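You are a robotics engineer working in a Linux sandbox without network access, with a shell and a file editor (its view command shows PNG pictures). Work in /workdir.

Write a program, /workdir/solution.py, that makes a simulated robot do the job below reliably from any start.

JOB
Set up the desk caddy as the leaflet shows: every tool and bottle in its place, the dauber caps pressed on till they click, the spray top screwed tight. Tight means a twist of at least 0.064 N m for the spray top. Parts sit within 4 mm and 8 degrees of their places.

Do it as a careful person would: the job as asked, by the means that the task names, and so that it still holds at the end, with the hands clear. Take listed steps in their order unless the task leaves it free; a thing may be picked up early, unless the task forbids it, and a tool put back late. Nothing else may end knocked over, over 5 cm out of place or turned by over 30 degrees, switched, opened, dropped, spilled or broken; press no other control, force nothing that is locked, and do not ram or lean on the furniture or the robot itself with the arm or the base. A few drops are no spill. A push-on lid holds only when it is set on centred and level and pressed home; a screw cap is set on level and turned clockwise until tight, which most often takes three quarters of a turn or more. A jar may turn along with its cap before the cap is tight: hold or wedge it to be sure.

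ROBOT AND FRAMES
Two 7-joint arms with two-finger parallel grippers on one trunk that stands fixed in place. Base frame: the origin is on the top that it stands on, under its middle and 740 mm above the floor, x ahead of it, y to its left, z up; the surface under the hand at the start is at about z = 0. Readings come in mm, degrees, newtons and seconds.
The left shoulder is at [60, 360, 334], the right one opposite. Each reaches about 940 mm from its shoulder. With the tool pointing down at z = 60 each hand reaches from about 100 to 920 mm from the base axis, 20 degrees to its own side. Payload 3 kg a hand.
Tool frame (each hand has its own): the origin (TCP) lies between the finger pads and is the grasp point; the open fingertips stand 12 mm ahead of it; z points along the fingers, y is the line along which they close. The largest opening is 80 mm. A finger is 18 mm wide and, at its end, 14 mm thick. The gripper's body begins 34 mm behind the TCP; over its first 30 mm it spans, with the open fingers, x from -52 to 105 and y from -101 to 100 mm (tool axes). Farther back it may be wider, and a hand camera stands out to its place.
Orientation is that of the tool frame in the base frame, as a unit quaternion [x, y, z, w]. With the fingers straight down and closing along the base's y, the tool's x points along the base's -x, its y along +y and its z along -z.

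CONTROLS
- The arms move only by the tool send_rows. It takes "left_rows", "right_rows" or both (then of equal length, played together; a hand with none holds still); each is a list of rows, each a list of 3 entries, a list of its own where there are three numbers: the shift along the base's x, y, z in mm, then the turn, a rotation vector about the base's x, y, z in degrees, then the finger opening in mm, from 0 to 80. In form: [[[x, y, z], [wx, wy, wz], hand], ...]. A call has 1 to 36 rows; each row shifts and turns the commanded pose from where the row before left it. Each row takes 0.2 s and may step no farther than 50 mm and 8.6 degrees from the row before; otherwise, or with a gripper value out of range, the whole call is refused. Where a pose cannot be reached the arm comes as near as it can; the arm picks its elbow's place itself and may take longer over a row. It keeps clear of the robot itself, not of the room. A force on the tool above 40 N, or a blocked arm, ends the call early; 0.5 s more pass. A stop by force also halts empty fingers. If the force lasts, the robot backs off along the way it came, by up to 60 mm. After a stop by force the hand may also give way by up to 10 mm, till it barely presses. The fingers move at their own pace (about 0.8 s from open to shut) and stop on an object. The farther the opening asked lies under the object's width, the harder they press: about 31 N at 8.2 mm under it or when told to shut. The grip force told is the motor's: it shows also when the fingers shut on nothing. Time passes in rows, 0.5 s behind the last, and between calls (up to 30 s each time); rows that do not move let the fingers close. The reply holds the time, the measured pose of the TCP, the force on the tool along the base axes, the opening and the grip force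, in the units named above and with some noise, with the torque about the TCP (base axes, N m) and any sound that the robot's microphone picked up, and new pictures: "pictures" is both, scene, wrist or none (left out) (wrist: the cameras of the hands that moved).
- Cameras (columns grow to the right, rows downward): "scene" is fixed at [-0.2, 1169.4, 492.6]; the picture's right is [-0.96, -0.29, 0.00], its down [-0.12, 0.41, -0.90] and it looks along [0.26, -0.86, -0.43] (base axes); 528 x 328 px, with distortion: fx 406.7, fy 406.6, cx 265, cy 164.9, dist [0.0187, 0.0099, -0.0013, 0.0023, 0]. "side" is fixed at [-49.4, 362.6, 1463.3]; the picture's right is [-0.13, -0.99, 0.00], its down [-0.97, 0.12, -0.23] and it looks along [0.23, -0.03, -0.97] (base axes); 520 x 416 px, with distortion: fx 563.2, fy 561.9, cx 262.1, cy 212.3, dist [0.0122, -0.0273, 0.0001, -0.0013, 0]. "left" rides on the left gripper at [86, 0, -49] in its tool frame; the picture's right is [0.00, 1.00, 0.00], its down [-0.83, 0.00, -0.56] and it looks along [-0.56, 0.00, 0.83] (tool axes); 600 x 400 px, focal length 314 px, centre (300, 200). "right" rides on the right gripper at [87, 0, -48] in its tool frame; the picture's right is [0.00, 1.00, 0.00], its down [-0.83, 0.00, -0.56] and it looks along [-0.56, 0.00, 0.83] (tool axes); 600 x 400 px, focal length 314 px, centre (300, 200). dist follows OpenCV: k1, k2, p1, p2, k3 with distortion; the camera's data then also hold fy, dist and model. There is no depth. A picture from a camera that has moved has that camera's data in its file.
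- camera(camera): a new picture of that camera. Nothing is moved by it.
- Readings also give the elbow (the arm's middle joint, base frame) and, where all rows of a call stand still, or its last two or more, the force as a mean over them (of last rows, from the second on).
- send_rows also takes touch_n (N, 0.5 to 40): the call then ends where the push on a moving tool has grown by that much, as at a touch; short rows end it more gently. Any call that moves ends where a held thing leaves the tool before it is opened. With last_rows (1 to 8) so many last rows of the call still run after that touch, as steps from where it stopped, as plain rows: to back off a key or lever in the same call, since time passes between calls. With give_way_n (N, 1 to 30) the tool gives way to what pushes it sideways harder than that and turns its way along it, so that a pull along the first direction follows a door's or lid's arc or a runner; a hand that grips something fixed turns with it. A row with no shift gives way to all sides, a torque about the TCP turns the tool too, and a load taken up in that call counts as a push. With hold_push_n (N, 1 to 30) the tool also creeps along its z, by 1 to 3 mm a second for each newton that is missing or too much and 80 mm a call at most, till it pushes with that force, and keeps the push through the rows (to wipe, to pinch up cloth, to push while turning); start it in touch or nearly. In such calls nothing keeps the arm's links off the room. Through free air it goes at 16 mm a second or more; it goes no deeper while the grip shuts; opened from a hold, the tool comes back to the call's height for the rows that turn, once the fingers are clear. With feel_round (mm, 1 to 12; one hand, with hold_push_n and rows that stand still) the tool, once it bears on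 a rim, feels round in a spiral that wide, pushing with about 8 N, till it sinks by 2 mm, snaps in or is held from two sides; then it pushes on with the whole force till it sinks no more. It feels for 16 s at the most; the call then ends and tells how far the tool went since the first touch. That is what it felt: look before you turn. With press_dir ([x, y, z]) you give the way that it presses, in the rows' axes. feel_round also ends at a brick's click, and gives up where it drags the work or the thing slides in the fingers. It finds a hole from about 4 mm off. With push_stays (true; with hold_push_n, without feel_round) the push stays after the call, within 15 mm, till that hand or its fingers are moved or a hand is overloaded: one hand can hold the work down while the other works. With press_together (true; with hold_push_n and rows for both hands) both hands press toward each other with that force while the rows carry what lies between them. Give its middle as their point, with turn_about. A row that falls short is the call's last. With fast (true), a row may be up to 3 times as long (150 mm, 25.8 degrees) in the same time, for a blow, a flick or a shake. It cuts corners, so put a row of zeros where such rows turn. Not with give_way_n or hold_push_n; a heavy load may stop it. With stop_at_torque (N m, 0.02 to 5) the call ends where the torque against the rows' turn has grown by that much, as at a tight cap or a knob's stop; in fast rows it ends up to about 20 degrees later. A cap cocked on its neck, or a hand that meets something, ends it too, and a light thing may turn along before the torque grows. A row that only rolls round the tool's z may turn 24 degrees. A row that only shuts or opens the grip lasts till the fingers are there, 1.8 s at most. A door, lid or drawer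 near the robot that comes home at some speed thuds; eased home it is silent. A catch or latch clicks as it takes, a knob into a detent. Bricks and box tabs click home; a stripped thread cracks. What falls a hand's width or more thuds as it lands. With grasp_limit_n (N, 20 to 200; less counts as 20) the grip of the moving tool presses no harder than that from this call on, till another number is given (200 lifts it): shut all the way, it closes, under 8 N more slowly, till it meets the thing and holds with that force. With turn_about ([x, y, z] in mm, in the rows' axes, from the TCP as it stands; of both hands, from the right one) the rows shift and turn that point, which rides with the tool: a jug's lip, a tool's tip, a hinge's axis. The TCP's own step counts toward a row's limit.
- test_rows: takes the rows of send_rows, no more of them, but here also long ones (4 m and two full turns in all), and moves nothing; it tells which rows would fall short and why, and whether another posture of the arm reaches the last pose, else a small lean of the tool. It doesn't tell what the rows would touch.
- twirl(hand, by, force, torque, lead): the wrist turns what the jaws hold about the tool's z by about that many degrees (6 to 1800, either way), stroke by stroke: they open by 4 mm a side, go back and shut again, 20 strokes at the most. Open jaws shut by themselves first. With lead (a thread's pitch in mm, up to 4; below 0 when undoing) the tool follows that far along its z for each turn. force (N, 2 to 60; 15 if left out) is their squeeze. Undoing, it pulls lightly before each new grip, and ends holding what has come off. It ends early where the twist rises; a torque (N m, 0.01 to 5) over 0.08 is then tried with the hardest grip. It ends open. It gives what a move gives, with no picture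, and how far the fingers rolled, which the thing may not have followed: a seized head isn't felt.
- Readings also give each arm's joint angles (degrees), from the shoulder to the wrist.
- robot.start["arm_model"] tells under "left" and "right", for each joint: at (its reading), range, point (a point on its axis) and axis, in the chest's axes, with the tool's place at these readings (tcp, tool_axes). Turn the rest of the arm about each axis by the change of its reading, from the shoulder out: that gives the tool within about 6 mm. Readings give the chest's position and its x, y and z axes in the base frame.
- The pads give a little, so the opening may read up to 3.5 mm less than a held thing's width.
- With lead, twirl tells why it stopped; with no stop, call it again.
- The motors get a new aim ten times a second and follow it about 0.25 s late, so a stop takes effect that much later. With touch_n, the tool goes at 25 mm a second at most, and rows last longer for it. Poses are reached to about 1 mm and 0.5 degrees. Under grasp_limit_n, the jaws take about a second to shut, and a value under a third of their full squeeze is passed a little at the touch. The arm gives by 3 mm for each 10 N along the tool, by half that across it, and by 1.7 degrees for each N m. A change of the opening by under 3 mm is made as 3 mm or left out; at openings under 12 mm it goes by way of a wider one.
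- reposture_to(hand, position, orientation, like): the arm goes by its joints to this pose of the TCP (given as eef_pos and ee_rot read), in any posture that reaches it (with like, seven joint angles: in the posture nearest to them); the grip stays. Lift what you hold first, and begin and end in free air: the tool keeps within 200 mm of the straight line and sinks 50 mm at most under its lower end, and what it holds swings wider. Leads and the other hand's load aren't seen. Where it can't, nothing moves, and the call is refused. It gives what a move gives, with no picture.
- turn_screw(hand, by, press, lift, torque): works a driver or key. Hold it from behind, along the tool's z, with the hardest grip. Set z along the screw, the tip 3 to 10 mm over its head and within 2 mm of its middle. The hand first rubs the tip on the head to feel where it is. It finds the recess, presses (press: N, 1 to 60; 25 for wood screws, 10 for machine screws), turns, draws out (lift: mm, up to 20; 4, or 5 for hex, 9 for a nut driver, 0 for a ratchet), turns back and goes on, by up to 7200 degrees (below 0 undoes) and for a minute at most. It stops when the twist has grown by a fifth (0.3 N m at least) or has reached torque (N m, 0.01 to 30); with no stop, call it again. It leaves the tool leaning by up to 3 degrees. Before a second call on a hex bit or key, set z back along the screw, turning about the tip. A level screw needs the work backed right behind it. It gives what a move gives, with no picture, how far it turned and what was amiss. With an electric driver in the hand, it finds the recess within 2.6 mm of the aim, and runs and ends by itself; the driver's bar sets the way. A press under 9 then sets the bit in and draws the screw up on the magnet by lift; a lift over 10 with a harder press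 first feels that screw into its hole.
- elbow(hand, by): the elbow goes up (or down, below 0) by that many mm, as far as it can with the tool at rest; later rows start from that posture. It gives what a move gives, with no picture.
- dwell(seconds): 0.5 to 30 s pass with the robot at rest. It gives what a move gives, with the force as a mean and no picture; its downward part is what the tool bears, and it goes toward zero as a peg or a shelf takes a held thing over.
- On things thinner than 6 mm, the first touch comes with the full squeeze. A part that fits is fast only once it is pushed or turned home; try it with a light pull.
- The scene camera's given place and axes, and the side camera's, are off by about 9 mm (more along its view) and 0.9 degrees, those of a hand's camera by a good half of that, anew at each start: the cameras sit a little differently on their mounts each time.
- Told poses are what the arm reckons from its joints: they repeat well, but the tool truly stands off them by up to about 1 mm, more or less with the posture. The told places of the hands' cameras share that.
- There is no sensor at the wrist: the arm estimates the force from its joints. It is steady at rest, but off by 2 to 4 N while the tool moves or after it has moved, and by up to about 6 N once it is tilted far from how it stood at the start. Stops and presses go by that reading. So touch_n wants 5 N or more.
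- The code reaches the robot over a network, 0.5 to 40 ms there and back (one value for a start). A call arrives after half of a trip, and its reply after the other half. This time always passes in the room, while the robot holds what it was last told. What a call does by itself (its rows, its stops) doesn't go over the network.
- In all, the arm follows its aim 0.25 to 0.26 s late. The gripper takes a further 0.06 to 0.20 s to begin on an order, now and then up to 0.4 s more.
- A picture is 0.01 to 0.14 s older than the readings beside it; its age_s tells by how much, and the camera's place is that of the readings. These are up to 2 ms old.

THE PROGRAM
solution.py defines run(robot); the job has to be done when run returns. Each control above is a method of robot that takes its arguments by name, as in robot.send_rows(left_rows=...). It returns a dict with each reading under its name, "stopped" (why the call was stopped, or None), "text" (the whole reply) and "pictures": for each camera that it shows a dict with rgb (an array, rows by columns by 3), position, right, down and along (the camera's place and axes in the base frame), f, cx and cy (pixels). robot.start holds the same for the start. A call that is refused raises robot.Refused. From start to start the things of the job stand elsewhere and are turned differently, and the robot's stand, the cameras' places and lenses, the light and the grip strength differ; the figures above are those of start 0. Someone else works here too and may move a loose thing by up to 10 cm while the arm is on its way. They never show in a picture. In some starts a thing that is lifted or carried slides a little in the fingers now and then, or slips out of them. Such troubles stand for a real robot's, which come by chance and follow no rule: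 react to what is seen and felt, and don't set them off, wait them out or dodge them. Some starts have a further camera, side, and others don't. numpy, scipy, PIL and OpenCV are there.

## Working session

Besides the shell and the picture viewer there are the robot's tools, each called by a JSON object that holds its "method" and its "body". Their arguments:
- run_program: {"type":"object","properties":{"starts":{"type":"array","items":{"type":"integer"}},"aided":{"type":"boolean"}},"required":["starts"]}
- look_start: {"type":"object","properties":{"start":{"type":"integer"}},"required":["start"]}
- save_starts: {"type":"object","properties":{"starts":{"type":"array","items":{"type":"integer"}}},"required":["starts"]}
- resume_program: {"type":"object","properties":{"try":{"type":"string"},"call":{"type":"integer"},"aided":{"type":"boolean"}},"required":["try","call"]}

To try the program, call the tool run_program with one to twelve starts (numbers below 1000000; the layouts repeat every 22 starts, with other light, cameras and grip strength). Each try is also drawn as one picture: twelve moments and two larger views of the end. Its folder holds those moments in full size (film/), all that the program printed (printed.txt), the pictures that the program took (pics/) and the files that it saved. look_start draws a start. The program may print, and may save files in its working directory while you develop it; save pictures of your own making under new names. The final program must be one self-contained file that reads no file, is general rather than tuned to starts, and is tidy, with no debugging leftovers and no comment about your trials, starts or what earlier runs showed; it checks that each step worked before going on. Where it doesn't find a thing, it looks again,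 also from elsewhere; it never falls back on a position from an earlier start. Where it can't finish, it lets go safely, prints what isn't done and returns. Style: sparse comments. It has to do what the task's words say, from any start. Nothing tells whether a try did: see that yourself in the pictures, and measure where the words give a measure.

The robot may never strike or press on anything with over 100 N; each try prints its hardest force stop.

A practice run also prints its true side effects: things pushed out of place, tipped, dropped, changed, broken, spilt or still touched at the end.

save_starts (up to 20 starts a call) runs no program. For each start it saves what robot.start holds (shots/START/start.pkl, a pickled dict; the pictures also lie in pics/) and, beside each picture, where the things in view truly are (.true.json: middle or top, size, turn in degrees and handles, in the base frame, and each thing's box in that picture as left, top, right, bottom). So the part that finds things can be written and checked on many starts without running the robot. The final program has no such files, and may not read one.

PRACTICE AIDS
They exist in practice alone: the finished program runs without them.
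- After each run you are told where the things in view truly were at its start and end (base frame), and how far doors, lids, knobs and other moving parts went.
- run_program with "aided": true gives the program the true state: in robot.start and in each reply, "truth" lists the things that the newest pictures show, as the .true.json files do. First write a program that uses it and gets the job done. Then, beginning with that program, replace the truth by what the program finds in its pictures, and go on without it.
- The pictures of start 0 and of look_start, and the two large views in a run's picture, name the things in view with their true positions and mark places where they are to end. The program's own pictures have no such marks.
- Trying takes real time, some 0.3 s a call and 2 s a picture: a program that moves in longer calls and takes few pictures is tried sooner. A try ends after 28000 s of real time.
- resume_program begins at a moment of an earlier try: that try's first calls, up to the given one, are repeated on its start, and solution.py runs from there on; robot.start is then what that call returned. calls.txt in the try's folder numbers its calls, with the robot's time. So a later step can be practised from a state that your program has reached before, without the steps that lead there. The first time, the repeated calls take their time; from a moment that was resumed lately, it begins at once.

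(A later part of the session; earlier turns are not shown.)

```bash
cd /workdir && cat src/50_arm.py src/70_pilot.py src/75_lookout.py
```

```text
# ---------------------------------------------------------------- arms

# Boxes in the tool's frame; a finger's y counts outward from its pad.
FINGER = np.array([((-9, 0, -4), (9, 14.5, 12)), ((-10, 0, -12), (10, 18, -4)), ((-10, 0, -20), (10, 22, -12)),
                   ((-11, 2, -34), (11, 27, -20))], float)
PALM = np.array([((-21, -102, -50), (21, 102, -34)), ((-26, -102, -75), (26, 102, -50)),
                 ((-32, -102, -105), (32, 102, -75)), ((-52, -18, -86), (-20, 18, -42)),
                 ((82, -16, -54), (99, 16, -46)), ((72, -16, -64), (106, 16, -54)), ((72, -16, -88), (111, 16, -64)),
                 ((20, -8, -100), (75, 8, -60))], float)
FINGER_OUTLINE = np.array([(side * x, y, z) for side in (-1, 1) for x, y, z in (
    (9, 0, 12), (9, 14, 12), (9, 0, -6), (11, 20, -6), (12, 4, -30), (15, 60, -34))], float)
EYE = Pose((86, 0, -49), ry(-34.2))

Station = namedtuple("Station", "cost tool posture strain")
Grip = namedtuple("Grip", "pose width opening cost")


class Setback(Exception):
    """A step that didn't go as planned."""


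class Dropped(Setback):
    def __init__(self, arm):
        super().__init__(f"it slipped out of the {arm.name} hand")
        self.arm = arm


def finger_boxes(opening):
    one = FINGER + (0, opening / 2, 0)
    return np.vstack([one, np.sort(one * (1, -1, 1), axis=1)])


def within(boxes, points, margin):
    points = points[..., None, :]
    return ((points > boxes[:, 0] - margin) & (points < boxes[:, 1] + margin)).all(-1).any(-1)


def box_cloud(boxes, step):
    clouds = []
    for low, high in boxes:
        axes = [np.linspace(a, b, int(np.ceil((b - a) / step)) + 1) for a, b in zip(low, high)]
        grid = np.stack(np.meshgrid(*axes), -1).reshape(-1, 3)
        clouds.append(grid[((grid == low) | (grid == high)).any(1)])
    cloud = np.vstack(clouds)
    return cloud[~within(boxes, cloud, -0.5)].astype(np.float32)


@cache
def finger_cloud(opening):
    return box_cloud(finger_boxes(opening), 9)


PALM_CLOUD = box_cloud(PALM, 14)


def grip_at(pose, width, cost):
    return Grip(pose, width, min(80, 2 * round(max(width + 10, 16) / 2)), cost)


def backed(tool, by):
    return tool.shifted(-by * tool.R[:, 2])


class Arm:
    def __init__(self, name, robot, readings):
        self.name, self.robot, self.readings = name, robot, readings
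        self.chain = Chain(robot.start["arm_model"][name], np.array(robot.start["chest position"]))
        self.camera, self.opening = Camera(), 80.0
        self.held = self.hold = self.taken = None
        self.heard = ""
        self.side = np.sign(self.chain.shoulder[1])
        self.berth, self.far_berth = (self.station_towards(bearing * self.side) for bearing in (70, 150))

    def station_towards(self, bearing):
        tool = Pose(self.chain.shoulder * (1, 1, 0) + rz(bearing) @ (420, 0, 380), tool_axes(bearing))
        return Station(0.0, tool, self.chain.postures(tool.p[None], tool.R[None])[0][0, 0], 0.0)

    def reading(self, name):
        return np.array(self.readings[f"{self.name}_{name}"], float)

    @property
    def pose(self):
        return Pose(self.reading("eef_pos"), Rotation.from_quat(self.reading("ee_rot")).as_matrix())

    @property
    def posture(self):
        return self.reading("joint angles")

    @property
    def width(self):
        return float(self.reading("width"))

    def at(self, station):
        return norm(self.pose.p - station.tool.p) < 30

    @property
    def parked(self):
        return self.at(self.berth) or self.at(self.far_berth)

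    def load(self):
        """Points over what it holds, in the tool's frame."""
        return self.hold(self.held.shape.points[::25]) if self.held else np.zeros((0, 3))

    def cloud(self, opening=None):
        """Points over the hand and its load, with the fingers as they are and at this opening."""
        widths = {round(self.width), round(self.width if opening is None else opening)}
        return np.vstack([PALM_CLOUD, *map(finger_cloud, widths), self.load()]).astype(np.float32)

    def call(self, control, **arguments):
        reply = getattr(self.robot, control)(**arguments)
        self.readings.update(reply)
        self.heard += str(reply.get("heard", ""))
        if self.held:
            self.held.pose = self.pose @ self.hold
        return reply

    def rows(self, start, pose, mm, degrees=8.0):
        n = steps_between(start, pose, mm, degrees)
        return [[((pose.p - start.p) / n).tolist(), (rotvec(pose.R @ start.R.T) / n).tolist(), self.opening]] * n

    def still(self, count):
        return [[[0, 0, 0], [0, 0, 0], self.opening]] * count

    def send(self, rows, pictures=None, **options):
        for first in range(0, len(rows), 36):
            wanted = {"pictures": pictures} if pictures and first + 36 >= len(rows) else {}
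            reply = self.call("send_rows", **{f"{self.name}_rows": rows[first:first + 36]}, **wanted, **options)
            if reply["stopped"]:
                break
        self.mind_load(reply)
        return reply

    def mind_load(self, reply):
        if self.held and "left the tool" in (reply["stopped"] or ""):
            raise Dropped(self)

    def can_glide(self, *path):
        rows = [row for a, b in zip([self.pose, *path], path) for row in self.rows(a, b, 900, 90)]
        return "fall short" not in self.robot.test_rows(**{f"{self.name}_rows": rows})["text"]

    def glide(self, *path, mm=40.0, opening=None, look=False):
        """Moves through free air, with a new opening after the first leg; gives the camera's view there if asked."""
        rows = []
        for a, b in zip([self.pose, *path], path):
            rows += self.rows(a, b, mm)
            self.opening = self.opening if opening is None else opening
        reply = self.send(rows + self.still(2 * look), "wrist" if look else None)
        if reply["stopped"]:
            raise Setback(reply["stopped"].split(";")[0])
        if path and norm(self.pose.p - path[-1].p) > 8:
            raise Setback(f"the {self.name} hand fell short")
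        return self.view(reply) if look else None

    def look(self):
        return self.glide(look=True)

    def view(self, reply):
        fingers = [self.pose((FINGER_OUTLINE + (0, self.width / 2, 0)) * (1, side, 1)) for side in (-1, 1)]
        view = View(reply["pictures"][self.name], self.camera, fingers)
        view.tool = self.pose
        return view

    def feel(self, *legs, force=8.0):
        """Goes to each (pose, mm a row) till it touches something; tells whether it did."""
        starts = [self.pose, *(pose for pose, _ in legs)]
        rows = [row for start, (pose, mm) in zip(starts, legs) for row in self.rows(start, pose, mm, 2)]
        return bool(self.send(rows + self.still(1), touch_n=force)["stopped"])

    def push(self, rows, force, **options):
        return self.send(rows, hold_push_n=force, press_dir=[0, 0, -1], **options)

    def set_fingers(self, opening):
        self.opening = float(np.clip(opening, 0, 80))
        self.send(self.still(1))

    def grasp(self, thing, hold, width):
        """Shuts the fingers on a thing that should be at this pose in the tool's frame."""
        self.set_fingers(0)
        if not width - 5 < self.width < width + 4:
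            raise Setback(f"the {self.name} hand shut to {self.width:.0f} mm, not {width:.0f}")
        level = rz(heading(self.pose.R[:, 1]) - 90)
        self.held, self.hold, self.taken = thing, hold, (hold, Pose(R=self.pose.R.T @ level))
        self.heard, thing.host = "", None

    def grip(self):
        return grip_at(self.hold.inv(), self.width + 0.5, 0.0)

    def ease(self):
        """Takes the push off the tool."""
        force = self.reading("contact_force")[2]
        if force > 5:
            self.send([[[0, 0, 0.2 * (force - 2)], [0, 0, 0], self.opening]] * 2)

    def let_go(self, opening):
        self.held = None
        self.set_fingers(opening)

    def swing(self, tool, posture):
        try:
            reply = self.call("reposture_to", hand=self.name, position=tool.p.tolist(), like=posture.tolist(),
                              orientation=Rotation.from_matrix(tool.R).as_quat().tolist())
        except self.robot.Refused:
            return False
        self.mind_load(reply)
        if reply["stopped"]:
            raise Setback(reply["stopped"].split(";")[0])
        return True
# ---------------------------------------------------------------- getting about

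class Pilot:
    def __init__(self, planner):
        self.planner = planner

    def park(self, arm, far=False):
        if not arm.parked:
            self.travel(arm, [arm.berth], alone=False)
        berth = arm.far_berth if far else arm.berth
        if (far or arm.at(arm.berth)) and abs(arm.posture - berth.posture).max() > 15:
            arm.swing(berth.tool, berth.posture)

    def make_way(self, arm, stations, relief):
        other, q = self.planner.other(arm), np.array([station.posture for station in stations[:2]])
        near, far = (self.planner.strain(arm, q, relief, berth.posture) for berth in (other.berth, other.far_berth))
        self.park(other, far=(near > far + 0.3).any())

    def travel(self, arm, stations, hover=0.0, opening=None, alone=True):
        """Takes the hand to hover over the best of these stations that it finds a way to, and gives that station."""
        if alone and stations:
            self.make_way(arm, stations, BARE)
        if arm.at(arm.far_berth):
            arm.swing(arm.berth.tool, arm.berth.posture)
        for _ in range(4):
            routes = self.planner.routes(arm, stations, hover, opening)[:8]
            route = next((route for route in routes
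                          if arm.can_glide(*route.rise, *([] if route.swings else [route.station.tool]))), None)
            if route:
                arm.glide(*route.rise, opening=opening)
                if not route.swings:
                    return route.station
                if all(arm.swing(*stop) for stop in route.swings) and arm.can_glide(*route.sink, route.station.tool):
                    arm.glide(*route.sink, opening=opening)
                    return route.station
            failed = [route.station] if route else stations[:3]
            self.planner.barred += [(arm, station.tool) for station in failed]
            stations = [station for station in stations if not any(station is bad for bad in failed)]
        raise Setback(f"the {arm.name} hand finds no way there")
# ---------------------------------------------------------------- looking

SURE, IN_PLACE = 0.38, 0.3
SURVEY = [(440, y) for y in (665, 475, 285, 95)] + [(200, y) for y in (95, 285, 475, 665)]


def around(point, by):
    return np.maximum(point[:2] - by, DESK[0]), np.minimum(point[:2] + by, DESK[1])


class Lookout:
    def __init__(self, pilot):
        self.pilot, self.planner = pilot, pilot.planner
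        self.world, self.arms = self.planner.world, self.planner.arms

    def survey(self, height=420):
        """Pictures of the whole desk from above, by one arm after the other."""
        views = []
        for arm in self.arms:
            for x, y in SURVEY:
                for yaw in (0, -35, 35, -70):
                    R = tool_axes(yaw * arm.side, 34)
                    tool = Pose((x, y * arm.side, height) - R @ EYE.p, R)
                    q, ok = (v[0] for v in arm.chain.postures(tool.p[None], R[None]))
                    ok &= arm.chain.slack(q) > 4
                    if ok.any() and arm.swing(tool, q[ok.argmax()]):
                        views.append(arm.look())
                        break
            arm.swing(arm.berth.tool, arm.berth.posture)
        return views

    def look_at(self, point, distances=(240, 320, 400), taken=(), arms=None):
        """A new view of a point, by the free hand that has it easiest."""
        options = []
        for arm in arms or [arm for arm in self.arms if not arm.held]:
            stations = self.planner.viewpoints(arm, point, distances, taken)
            if stations:
                options.append((stations[0].cost + 2 * arm.parked, arm, stations))
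        if not options:
            raise Setback("there is nowhere to look from")
        _, arm, stations = min(options, key=lambda option: option[0])
        self.pilot.travel(arm, stations, opening=80)
        return arm.look()

    def calibrate(self, views, *slacks):
        caddy, cameras = self.world["caddy"], [arm.camera for arm in self.arms]
        for slack in slacks:
            caddy.pose, _ = fit(caddy.shape, caddy.pose, views, (10, 10, 0.2, 0.05, 0.05, 5), slack=slack, cameras=cameras)

    def take_stock(self):
        """Finds the caddy, learns on it how the cameras sit, and finds all the rest."""
        world, caddy = self.world, self.world["caddy"]
        for arm in self.arms:
            arm.glide(arm.pose.at_height(380))
        for arm in self.arms:
            arm.swing(arm.berth.tool, arm.berth.posture)
        for height in (420, 500):
            views = self.survey(height)
            caddy.pose, sure = world.find(caddy, views)
            if sure > 0.2:
                break
        else:
            raise Setback("the caddy is nowhere to be seen")
        self.calibrate(views, 10, 3)
        world.map_clutter(views)
        self.find_leaflet(views)
        close = []
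        for arm in self.arms[::-1]:
            mine = []
            for distances in ((230, 300, 380, 460), (150, 230, 300, 380, 460), (150, 230, 300, 380, 460)):
                with suppress(Setback):
                    mine.append(self.look_at(caddy.pose(UP * 30), distances, mine, [arm]))
                    self.calibrate(views + close + mine, 8, 2)
            close += mine
        self.calibrate(views + close, 1.5)
        self.find_all(views, close)

    def find_leaflet(self, views):
        leaflet, y = self.world["leaflet"], self.world["caddy"].pose.p[1]
        pose, sure = self.world.find(leaflet, views, ((400, y - 300), (800, y + 300)))
        if sure > 0.2:
            leaflet.pose, self.world.wall = pose, pose(leaflet.shape.corners)[:, 0].max()

    def find_all(self, survey, close):
        world = self.world
        loose = [world[name] for name in (*STANDS, "cup", *WELLS, *CAPS, "spray top")]
        for thing in loose:
            if thing.pose is None:
                pose, sure = world.find(thing, survey + close, shape=LOADED.get(thing.name))
                thing.pose = pose if sure > SURE else None
                for name, place in STANDS.get(thing.name, {}).items() if thing.pose else ():
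                    pose, sure = world.settle(world[name], thing.pose @ place, survey + close, world.relief(clutter=False), 2)
                    if sure > IN_PLACE:
                        world[name].pose, world[name].host = pose, thing
        world.map_clutter(survey + close)

    def sight(self, thing, view, slack=3.0):
        """Tells whether a view shows the thing about where it should be, and notes exactly where."""
        pose, sure = self.world.settle(thing, thing.pose, [view], self.world.relief(thing, clutter=False), slack)
        if sure > IN_PLACE:
            self.world.move(thing, pose)
        return sure > IN_PLACE

    def spot(self, thing, views, area):
        """Looks for a thing in the views, standing or lying, on the desk or on something."""
        best = None, SURE
        for floor in (0, 30, 14, FLOOR) if thing.name in SEATS else (0,):
            rests = [thing.shape.resting(tilt, floor) for tilt in thing.shape.rests]
            for rest in rests:
                pose, sure = self.world.find(thing, views, area, [rest])
                best = (pose, sure + 0.03) if sure > best[1] else best
        if best[0]:
            self.world.move(thing, best[0]) if thing.pose else setattr(thing, "pose", best[0])
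            self.world.explain_clutter(thing)
        return best[0] is not None

    def seek(self, thing, views=()):
        """Looks for a lost thing: from several sides where it was last, then all over the desk."""
        views, near = list(views), thing.last_place
        for reach in (150, 200, 300) if near is not None else ():
            with suppress(Setback):
                views.append(self.look_at(near * (1, 1, 0), (180 + reach, 260 + reach), views))
            if len(views) > 1 and self.spot(thing, views, around(near, reach)):
                return
        for arm in self.arms:
            self.pilot.park(arm)
        if not self.spot(thing, self.survey(), DESK):
            raise Setback("it is nowhere to be seen")

    def check_hold(self, arm, view):
        """Measures how the thing sits in the fingers; it may have slid there."""
        thing, (hold, level) = arm.held, arm.taken
        frame, relief = view.tool @ level, self.world.relief(thing, *self.world.riders(thing), clutter=False)

        def fitted(pose, sigma):
            pose, support = fit(thing.shape, pose, [view], sigma, frame, relief.hides, 2.0)
            return pose, support * self.world.likeness(thing, pose, [view], relief)[0]

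        pose, sure = fitted(view.tool @ hold, (1.5, 1, 0.4, 0.3, 0.5, 0.3))
        slid, _ = polish(thing.shape, pose, [view], (10, 0.5, 10, 0.5, 8, 0.5), frame, rounds=7, count=200)
        slid, surer = fitted(slid, (3, 1, 3, 0.3, 3, 0.3))
        if surer > sure + 0.12:
            pose, sure, arm.taken = slid, surer, (view.tool.inv() @ slid, level)
        if sure < 0.1 and arm.width < 2:
            raise Dropped(arm)
        arm.hold, thing.pose = view.tool.inv() @ pose, pose

    def sight_seat(self, arm, view):
        """Where the held thing belongs, as this view shows it."""
        thing = arm.held
        host = self.world[SEATS[thing.name].host]
        view = view.without(thing.pose(thing.shape.points[::5]))
        if not self.sight(host, view):
            self.world.lose(host, host.centre)
            raise Setback(f"the {host.name} isn't where it was")
        relief = self.world.relief(thing, host, clutter=False)
        sigma = (2, 2, 1, 0.3, 0.3, 1) if host.name == "caddy" else (2, 2, 0.5, 0.3, 0.3, host.shape.order)
        seat = fit(host.shape, host.pose, [view], sigma, hidden=relief.hides, slack=1.5)[0] @ SEATS[thing.name].place
        return flat_pose(*seat.p, twist(seat.R))

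    def inspect(self):
        """Looks the caddy over; what isn't in its seat counts as lost."""
        world, views = self.world, []
        for _ in range(3):
            with suppress(Setback):
                views.append(self.look_at(world["caddy"].pose(UP * 40), (280, 340, 400), views))
        for thing in world.things.values():
            if thing.seated:
                relief = world.relief(thing, clutter=False)
                like, seen = world.likeness(thing, thing.pose, views, relief)
                if seen > 0.1 and like < IN_PLACE:
                    world.lose(thing, thing.centre)
```

```bash
cd /workdir && cat src/60_plan.py
```

```text
# ---------------------------------------------------------------- planning

Route = namedtuple("Route", "cost station rise swings sink")
Pick = namedtuple("Pick", "cost arm grip stations")

TOOLS = (*CUP_HOLES, "ruler", "creaser")
# heights at which a thing may be gripped, the best first, and headings of the hand
HOLDS = {
    **{name: ((55, 63, 48), (0,)) for name in DAUBERS},
    "spritz bottle": ((51, 57, 80, 75, 42), (0,)), "mister": ((66, 76, 54), (0,)), "scrubber": ((46, 39), (0,)),
    "dome brush": ((38,), (0,)), "cap": ((14, 9.5), (0,)), "spray top": ((13.5, 8), (0,)),
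    "cup": ((62, 52), (0, 180, 20, -20, 160, 200, 40, -40, 140, 220)), "divider": ((68, 56), (0,)),
    "glue pen": ((88, 94, 102, 108, 60, 45), (0,)), "detail brush": ((88, 94, 102, 60, 45), (0,)),
    "mop brush": ((88, 94, 104, 116, 70, 50), (0,)), "ruler": ((80, 60, 120, 134, 42, 24), (90, 270, 0, 180)),
    "creaser": ((80, 60, 100, 106, 42, 24), (90, 270, 0, 180)),
}
# how far from upright a thing rights itself when it is let go
RIGHTING = {"spray top": 28, "cap": 28}
REST_COST, LAY_COST, PASS_COST = 12.0, 34.0, 9.0
MEETING_GAP = 120
BARE = Relief(np.zeros(GRID_SIZE, np.float32))


def make_grip(shape, pose, cost=0.0, firm=True):
    """The grip with the tool at this pose in the thing's frame, or None if the hand doesn't fit round it there."""
    points = pose.inv()(shape.points[::3])
    x, y, z = abs(points[:, 0]), abs(points[:, 1]), points[:, 2]
    pads = (x < 9) & (z > -6) & (z < 12)
    if not pads.any() or within(PALM, points[z < -30], 3).any():
        return None
    width = 2 * y[pads].max()
    touched = shape.points[::3][pads & (2 * y > width - 1.2)]
    if firm and (np.ptp(touched[:, 2]) < 4 or (2 * y[(x < 11) & (z < 0)] > width + 2).any()):
        return None
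    return grip_at(pose, width, cost)


@cache
def grips_of(kind):
    shape, (heights, spins) = SHAPES[kind], HOLDS[kind]
    shifts = [(0, 0, 0), (0, 4, 1), (0, 8, 3)]
    if shape.height < 40:
        shifts += [(aside, back, price + 4) for _, back, price in shifts for aside in (-5, 5)]
    grips = []
    for (rank, height), spin, lean in product(enumerate(heights), spins, np.arange(-90, 91, 7.5)):
        for aside, back, price in shifts + [(0, 11, 8)] * int(abs(lean) == 90):
            pose = Pose(UP * height, tool_axes(spin, lean)).nudged((aside, 0, -back, 0, 0, 0))
            price += rank / 3 + abs(lean) / (60 if kind in TOOLS else 18) + 1.5 * bool(lean % 15) + (spin % 90 > 0)
            grips.append(make_grip(shape, pose, price))
    if shape.height < 40:
        grips += [make_grip(shape, Pose(shape.centre, tool_axes(0, 90) @ rz(roll)).nudged((0, 0, -5, 0, 0, 0)), 10, False)
                  for roll in (90, -90)]
    return sorted(filter(None, grips), key=lambda grip: grip.cost)


def spins_of(thing):
    """The turns about its own axis that leave a thing as it was."""
    return rz(np.arange(0, 360, 15.0 if thing.shape.order == 0 else 180.0 if thing.kind == "divider" else 360.0))


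def levelled(thing, pose):
    """The same pose, with a round thing spun so that its x lies level."""
    if thing.shape.order or pose.tilt() < 20:
        return pose
    return Pose(pose.p, rz(heading(pose.R[:, 2]) + 90) @ rx(pose.tilt()))


def hover_over(thing, pose, grip):
    """How far the hand has to rise from a grip for its fingertips to be above the thing."""
    return float(np.clip(pose(thing.shape.corners)[:, 2].max() + 20 - pose(grip.pose.p)[2], 20, 60))


def ball_gaps(a, b, mine, theirs):
    gaps = norm(a[:, mine, None] - b[:, None, theirs]) - BALL_RADII[mine, None] - BALL_RADII[theirs]
    return gaps.min((1, 2))


def hands_fit(one, other):
    """Whether two hands can have these grips at once, and come and go."""
    if not -0.75 < one.pose.R[:, 2] @ other.pose.R[:, 2] < 0.55:
        return False
    for a, b in ((one, other), (other, one)):
        cloud = (a.pose.inv() @ b.pose)(np.vstack([PALM_CLOUD, finger_cloud(b.opening)])[::2])
        if within(np.vstack([PALM, finger_boxes(a.opening)]), cloud, 14).any():
            return False
    return True


class Planner:
    def __init__(self, world, arms):
        self.world, self.arms = world, arms
        self.barred = []

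    def other(self, arm):
        return next(other for other in self.arms if other is not arm)

    def room(self, p, R, opening, relief):
        """The price of the narrowest gap between the hand at each pose and what stands around."""
        cost, k = np.full(len(p), np.inf), np.flatnonzero(R[:, 2, 2] < 0.1)
        axes, origin = R.transpose(0, 2, 1).astype(np.float32), p[:, None].astype(np.float32)
        for margin, price in ((2, 8), (4, 3), (8, 1), (14, 0)):
            for cloud, side, above in ((finger_cloud(opening), margin, 0.4 + margin / 20), (PALM_CLOUD, margin + 4, margin + 2)):
                points = cloud @ axes[k] + origin[k]
                k = k[(points[..., 2] - relief.height(points, side) > above).all(1)]
            cost[k] = price
        return cost

    def strain(self, arm, q, relief, beside=None, hands_meet=False):
        """The price of each posture for being near a joint's end, the robot or the room."""
        other = self.other(arm)
        balls = arm.chain.balls(q)
        theirs = other.chain.balls(np.atleast_2d(other.far_berth.posture if beside is None else beside))
        fore, every = BALL_LINKS >= 5, BALL_LINKS >= 0
        gap = ball_gaps(balls, balls, fore, BALL_LINKS <= 2)
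        gap = np.minimum(gap, ball_gaps(balls, theirs, (BALL_LINKS >= 3) & ~IN_HAND, every) - 12)
        gap = np.minimum(gap, ball_gaps(balls, theirs, IN_HAND, ~IN_HAND if hands_meet else every) - 10)
        for size, margin in ((BALL_RADII < 50, 54), (BALL_RADII >= 50, 66)):
            k = size & (BALL_LINKS >= 4) & ~IN_HAND
            gap = np.minimum(gap, (balls[:, k, 2] - 0.9 * BALL_RADII[k] - relief.height(balls[:, k], margin)).min(1))
        slack = arm.chain.slack(q)
        cost = np.maximum(0, 20 - slack) / 6 + np.maximum(0, 40 - gap) / 12 + abs(q[:, 2]) / 150
        return np.where((slack > 2) & (gap > 5), cost, np.inf)

    def stations(self, arm, p, R, opening, relief, rise, cost=0.0):
        """Those of the tool's poses that the arm can take and rise from, by their index, the best first."""
        cost = cost + self.room(p, R, opening, relief)
        for barred_arm, tool in self.barred:
            cost[(barred_arm is arm) & (norm(p - tool.p) < 8) & ((R * tool.R).sum((1, 2)) > 2.96)] = np.inf
        k = np.flatnonzero(np.isfinite(cost) & (norm(p - 150 * R[:, :, 2] - arm.chain.shoulder) < 830))
        if not len(k):
            return {}
        q, ok = arm.chain.postures(p[k], R[k])
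        k, q = np.repeat(k, ok.sum(1)), q[ok]
        if not len(k):
            return {}
        high, ok = arm.chain.solve(q, p[k] + rise * UP, R[k], 5)
        strain = np.maximum(self.strain(arm, q, relief), self.strain(arm, high, relief)) + np.where(ok, 0, np.inf)
        best = {}
        for i in np.argsort(cost[k] + strain):
            if np.isfinite(strain[i]):
                best.setdefault(k[i], Station(cost[k[i]] + strain[i], Pose(p[k[i]], R[k[i]]), q[i], strain[i]))
        return best

    def stations_for(self, arm, thing, pose, grip, relief, rise, level=False):
        R = pose.R @ spins_of(thing)
        p, R = pose.p + R @ grip.pose.p, R @ grip.pose.R
        cost = np.where(abs(R[:, 2, 1]) > 0.3, np.inf, 6 * abs(R[:, 2, 1])) if level else 0.0
        return list(self.stations(arm, p, R, grip.opening, relief, rise, cost).values())

    def viewpoints(self, arm, target, distances, taken=()):
        """Stations from which the hand's camera looks at a point, unlike the views already taken."""
        yaw, lean, far = (v.ravel() for v in np.meshgrid(np.arange(0, 360, 30.0), (34.0, 17.0, 0.0, -17.0), distances))
        R = tool_axes(yaw, lean)
        eye = target - far[:, None] * (R @ EYE.R[:, 2])
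        cost = abs(lean - 34) / 25 + (far - distances[0]) / 60
        for view in taken:
            cost += 3 * np.exp(-(norm(eye - view.pose.p) / 90) ** 2) + 2 * np.exp(-(norm(rotvec(R @ view.tool.R.T)) / 50) ** 2)
        relief = self.world.relief()
        cost += 6 * np.array([relief.hides(target[None] + 15 * UP, e)[0] for e in eye])
        return list(self.stations(arm, eye - R @ EYE.p, R, 80, Relief(relief.widened[0] + 25), 10, cost).values())

    def press_points(self, arm, top):
        """Stations with the shut fingertips on a point."""
        yaw, lean = (v.ravel() for v in np.meshgrid(np.arange(0, 360, 15.0), (0.0, 15.0, -15.0, 30.0, -30.0)))
        R = tool_axes(yaw, lean)
        p = top - np.einsum("nij,nj->ni", R, np.c_[-9 * np.sign(lean), 0 * lean, 12 + 0 * lean])
        return list(self.stations(arm, p + 3 * UP, R, 0, self.world.relief(), 20, abs(lean) / 4).values())

    def meeting(self, giver, grip, taken, back):
        """Stations in the air for a hand-over, each that far back along its fingers, or None."""
        taker, relief = self.other(giver), self.world.relief(giver.held)
        a, b = grip.pose.R[:, 2], taken.pose.R[:, 2]
        own = np.c_[unit(np.cross(a + b, a - b)), unit(b - a), unit(a + b)]
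        u = DICE.uniform(-1, 1, (240, 6))
        R = rz(90 * (giver.side - 1) + 50 * u[:, 0]) @ ry(60 * u[:, 1]) @ rx(25 * u[:, 2]) @ DOWN @ own.T
        p = (430, 0, 290) + (90, 130, 90) * u[:, 3:] - R @ (grip.pose.p + taken.pose.p) / 2
        load = giver.held.shape.points[::60] @ R.transpose(0, 2, 1) + p[:, None]
        cost = np.where((load[..., 2] > relief.height(load, 24) + 50).all(1), u[:, 5], np.inf)
        ends = []
        for arm, tool in ((giver, grip.pose), (taker, taken.pose)):
            ends.append(self.stations(arm, p + R @ tool.p, R @ tool.R, 80, relief, 10, cost))
            cost = np.where(np.isin(np.arange(len(p)), list(ends[0])), 0, np.inf)
        for k in sorted(ends[1], key=lambda k: ends[0][k].cost + ends[1][k].cost)[:20]:
            pair = []
            for arm, mine, theirs in ((giver, ends[0][k], ends[1][k]), (taker, ends[1][k], ends[0][k])):
                tool = backed(mine.tool, back)
                q, ok = arm.chain.solve(mine.posture[None], tool.p[None], tool.R[None], 8)
                strain = self.strain(arm, np.vstack([mine.posture, q]), relief, theirs.posture, True).max()
                if ok[0] and strain < 4 and not any(x is arm and norm(t.p - tool.p) < 8 for x, t in self.barred):
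                    pair.append(Station(0.0, tool, q[0], 0.0))
            if len(pair) == 2:
                return pair
        return None

    def low_routes(self, arm, stations, hover, cloud, relief):
        """Ways by rows, no higher than need be."""
        start, share = arm.pose, np.linspace(0, 1, 13)
        routes, paths = [], []
        for station in stations:
            goal = station.tool
            short = twist(goal.R @ start.R.T)
            for sweep in (short, short - 360 * np.sign(short)):
                if abs(sweep) > 300:
                    continue
                R = rz(sweep * share) @ rotmat(share[:, None] * rotvec(rz(-sweep) @ goal.R @ start.R.T)) @ start.R
                around = cloud @ R.transpose(0, 2, 1)
                for bulge in (0, 90, 200, -90):
                    p = start.p + share[:, None] * (goal.raised(hover).p - start.p)
                    p[:, 0] += bulge * np.sin(np.pi * share)
                    needs = [((relief.height(around + p[:, None], margin) - around[..., 2]).max() + 22, price)
                             for margin, price in ((24, 0), (8, 2), (4, 5))]
                    price, cruise = min((price + need / 60, need) for need, price in needs)
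                    if cruise < 480:
                        p[:, 2] = np.maximum(p[:, 2], cruise)
                        cost = station.cost - station.strain + price + abs(sweep) / 150 + abs(bulge) / 120
                        across = [Pose(*pose) for pose in zip(p, R)]
                        routes.append(Route(cost, station, [across[0], *across, across[-1], goal.raised(hover)], (), ()))
                        paths.append([start.towards(across[0], 0.5), *across,
                                      *(across[-1].towards(goal, s) for s in (0.35, 0.7, 1))])
        if not routes:
            return []
        q, strain = np.tile(arm.posture, (len(routes), 1)), []
        for poses in zip(*paths):
            q, ok = arm.chain.solve(q, np.array([a.p for a in poses]), np.array([a.R for a in poses]), 4)
            strain.append(self.strain(arm, q, relief, self.other(arm).posture) + np.where(ok, 0, np.inf))
        strain = 0.7 * strain[-1] + 0.3 * np.max(strain, 0)
        return [route._replace(cost=route.cost + s) for route, s in zip(routes, strain) if np.isfinite(s)]

    def can_swing(self, arm, a, b, cloud, relief):
        q = a + np.linspace(0, 1, 15)[:, None] * (b - a)
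        p, R = arm.chain.tool(q)
        line = unit(p[-1] - p[0])
        along = np.clip((p - p[0]) @ line, 0, norm(p[-1] - p[0]))
        points = cloud @ R.transpose(0, 2, 1) + p[:, None]
        return (norm(p - p[0] - along[:, None] * line).max() < 180 and p[:, 2].min() > min(p[0, 2], p[-1, 2]) - 40
                and (points[1:-1, :, 2] - relief.height(points[1:-1], 24)).min() > 40
                and np.isfinite(self.strain(arm, q[1:-1], relief, self.other(arm).posture)).all())

    def perches(self, arm, pose, posture, cloud, relief):
        """Poses high above this one, or above and aside, that the arm gets to in a straight line."""
        outward = unit((pose.p - arm.chain.shoulder) * (1, 1, 0))
        heights = np.unique(np.maximum(pose.p[2], (240, 300, 360, 420)))
        asides = [out * outward for out in (0, 70, 150, -90)] + [rz(way) @ outward * 200 for way in (45, -45, 0)]
        p = np.array([pose.at_height(z).p + aside for z in heights for aside in asides])
        R, q, ok = np.tile(pose.R, (len(p), 1, 1)), np.tile(posture, (len(p), 1)), True
        for share in (0.1, 0.2, 0.35, 0.5, 0.75, 1):
            at = pose.p + share * (p - pose.p)
            q, reached = arm.chain.solve(q, at, R, 4)
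            points = (cloud @ pose.R.T)[None] + at[:, None]
            clear = (points[..., 2] > relief.height(points, 8) + 8).all(1) | (norm((p - pose.p)[:, :2]) < 1)
            ok &= reached & clear & np.isfinite(self.strain(arm, q, relief, self.other(arm).posture))
        ok |= norm(p - pose.p) < 1
        first = {p[k, 2]: k for k in np.flatnonzero(ok)[::-1]}
        return [(Pose(p[k], pose.R), q[k]) for k in first.values()]

    def high_route(self, arm, station, hover, cloud, relief):
        """A way by the joints, above everything, which ends in the station's own posture."""
        ends = [self.perches(arm, arm.pose, arm.posture, cloud, relief),
                self.perches(arm, station.tool.raised(hover), station.posture, cloud, relief)]
        pairs = sorted(product(*ends), key=lambda pair: pair[0][0].p[2] + pair[1][0].p[2])
        for detours, (a, b) in product(((), (0.5,), (0.1, 0.9), (0, 0.5, 1)), pairs):
            middles = [(a[1] + share * (b[1] - a[1])) * (1, 0, 0, 0, 0, 0, 1) + (0, -20, 0, 135, 0, 65, 0) for share in detours]
            stops = [a, *((Pose(*(v[0] for v in arm.chain.tool(q[None]))), q) for q in middles), b]
            if all(self.can_swing(arm, one[1], two[1], cloud, relief) for one, two in zip(stops, stops[1:])):
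                cost = station.cost + (11 if arm.held else 5) + 2 * len(detours)
                return Route(cost, station, [a[0]], stops[1:], [b[0], station.tool.raised(hover)])
        return None

    def routes(self, arm, stations, hover, opening):
        relief, cloud, now = self.world.relief(arm.held), arm.cloud(opening)[::2], arm.pose.R
        near = sorted(stations, key=lambda s: s.cost + norm(rotvec(s.tool.R @ now.T)) / 120)[:5]
        routes = self.low_routes(arm, near, hover, cloud, relief)
        routes += filter(None, (self.high_route(arm, station, hover, cloud, relief) for station in stations[:3]))
        return sorted(routes, key=lambda route: route.cost)


class Errand:
    """The ways of bringing one thing to its seat: straight, from hand to hand, or with a rest on the desk.

    Without a seat, the thing only goes to a free spot."""

    def __init__(self, planner, thing, seat=None, relief=None):
        self.planner, self.thing, self.seat = planner, thing, seat
        self.relief = relief or planner.world.relief(thing)
        self.grips = grips_of(thing.kind)
        self.known = {}

    def recall(self, key, work):
            self.known[key] = work()

    def seatings(self, arm, grip):
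        askew = grip.pose.R[2, 2] > -0.98 or norm(grip.pose.p[:2]) > 3
        if not self.seat or (self.thing.kind == "spray top" and askew):
            return []
        return self.recall((arm.name, grip), lambda: self.planner.stations_for(
            arm, self.thing, self.seat, grip, self.relief, SEATS[self.thing.name].depth + 12))

    def seating_cost(self, arm, grip):
        stations = self.seatings(arm, grip)
        return stations[0].cost if stations else np.inf

    def takers(self, arm, relayed=False):
        """The grips that this arm can take the thing over with, to seat it or to hand it back, with their cost."""
        def priced():
            if relayed:
                grips = [grip for grip in self.grips if grip.cost < 3.6 and abs(grip.pose.R[2, 2]) < 0.1]
                costs = [self.passing_cost(arm, grip, False) for grip in grips]
            else:
                grips = [grip for grip in self.grips if grip.cost < 5.5]
                costs = [self.seating_cost(arm, grip) for grip in grips]
            pairs = [(grip.cost + cost, grip) for grip, cost in zip(grips, costs) if np.isfinite(cost)]
            return sorted(pairs, key=lambda pair: pair[0])[:60]

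        return self.recall((arm.name, relayed), priced)

    def passes(self, arm, grip, relays=True):
        """Grips for the other hand to take the thing over with, the best first."""
        for relayed in (False, True)[:1 + relays] if self.seat and self.thing.kind in TOOLS else ():
            for (cost, taker), spin in product(self.takers(self.planner.other(arm), relayed), spins_of(self.thing)[::3]):
                turned = taker._replace(pose=Pose(R=spin) @ taker.pose)
                if hands_fit(grip, turned):
                    yield cost + PASS_COST, turned

    def passing_cost(self, arm, grip, relays=True):
        return next(self.passes(arm, grip, relays), (np.inf,))[0]

    def rest_poses(self):
        """Poses over the origin in which the thing may be put down, with their cost and the pose that it ends in."""
        shape, slant = self.thing.shape, RIGHTING.get(self.thing.kind, 0)
        poses = [(REST_COST if tilt == 0 else LAY_COST, shape.resting(tilt), shape.resting(tilt)) for tilt in shape.rests]
        poses += [(REST_COST + tilt / 10, shape.resting(tilt), shape.resting(0)) for tilt in (slant / 2, slant) if slant]
        if self.thing.kind == "divider":
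            return []
        return sorted(poses, key=lambda pose: pose[0])

    def rest_choices(self, grip):
        choices = []
        for cost, pose, end in self.rest_poses():
            R = pose.R @ spins_of(self.thing)
            p, R = pose.p + R @ grip.pose.p, R @ grip.pose.R
            room = self.planner.room(p, R, grip.opening, BARE) + np.where(abs(R[:, 2, 1]) > 0.3, np.inf, 0)
            if np.isfinite(room).any():
                choices.append((cost + room.min(), pose, end))
        return sorted(choices, key=lambda choice: choice[0])

    def resting_cost(self, grip):
        return min((choice[0] for choice in self.rest_choices(grip)), default=np.inf)

    def free_spots(self):
        """Places on the desk with room around them, the best first."""
        free = cv2.distanceTransform((self.relief.widened[0] == 0).astype(np.uint8), cv2.DIST_L2, 3) * CELL
        spots = np.mgrid[160:560:20, -600:800:20, 0:1].reshape(3, -1).T.astype(float)
        room = free[cells(spots)] - self.thing.shape.reach
        way = norm(spots - self.thing.centre * (1, 1, 0)) + norm(spots - self.planner.world["caddy"].pose.p)
        cost = np.where(room > 20, np.maximum(0, 110 - room) / 10 + way / 300, np.inf)
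        while np.isfinite(cost).any():
            spot = spots[cost.argmin()]
            yield spot
            cost[norm(spots - spot) < 70] = np.inf

    def rest(self, arm, grip):
        """Stations for putting the thing down so that it can go on from there, with its pose then, or None."""
        options = []
        for (_, pose, end), spot in product(self.rest_choices(grip)[:2], islice(self.free_spots(), 10)):
            for yaw in (0,) if pose.tilt() < 1 and not self.thing.shape.order else range(0, 360, 45):
                at = flat_pose(*spot, yaw)
                stations = self.planner.stations_for(arm, self.thing, at @ pose, grip, self.relief, 40, True)
                if stations:
                    options.append((stations[0].cost + len(options) / 6, stations, at @ pose, at @ end))
            if len(options) > 30:
                break
        best = np.inf, None
        for cost, stations, pose, end in sorted(options, key=lambda option: option[0])[:12]:
            if cost + 2 < best[0]:
                cost += min(self.pick(end, end.tilt() > 20).cost, 200) if self.seat else 0
                best = min(best, (cost, (stations, pose)), key=lambda option: option[0])
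        return best[1]

    def pick_stations(self, arm, pose, grip):
        return self.planner.stations_for(arm, self.thing, pose, grip, self.relief, hover_over(self.thing, pose, grip), True)

    def pick(self, pose=None, relays=True):
        """The arm, the grip and the stations with which the best whole way begins."""
        pose = levelled(self.thing, pose or self.thing.pose)
        best, options = Pick(np.inf, None, None, []), []
        for grip, arm in product(self.grips, self.planner.arms):
            cost = grip.cost + 0.7 * arm.parked
            stations = self.pick_stations(arm, pose, grip) if cost < best.cost - 1 else None
            if stations:
                options.append(Pick(cost + stations[0].cost, arm, grip, stations))
                onward = self.seating_cost(arm, grip) if self.seat else self.resting_cost(grip) - REST_COST
                best = min(best, options[-1]._replace(cost=options[-1].cost + onward), key=lambda pick: pick.cost)
        for option in sorted(options, key=lambda pick: pick.cost)[:60] if relays and self.seat else ():
            if option.cost + PASS_COST + 3 < best.cost:
                onward = min(self.resting_cost(option.grip), self.passing_cost(option.arm, option.grip))
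                best = min(best, option._replace(cost=option.cost + onward), key=lambda pick: pick.cost)
        return best

    def within_reach(self):
        pose = levelled(self.thing, self.thing.pose)
        return any(self.pick_stations(arm, pose, grip) for grip, arm in product(self.grips, self.planner.arms))
```

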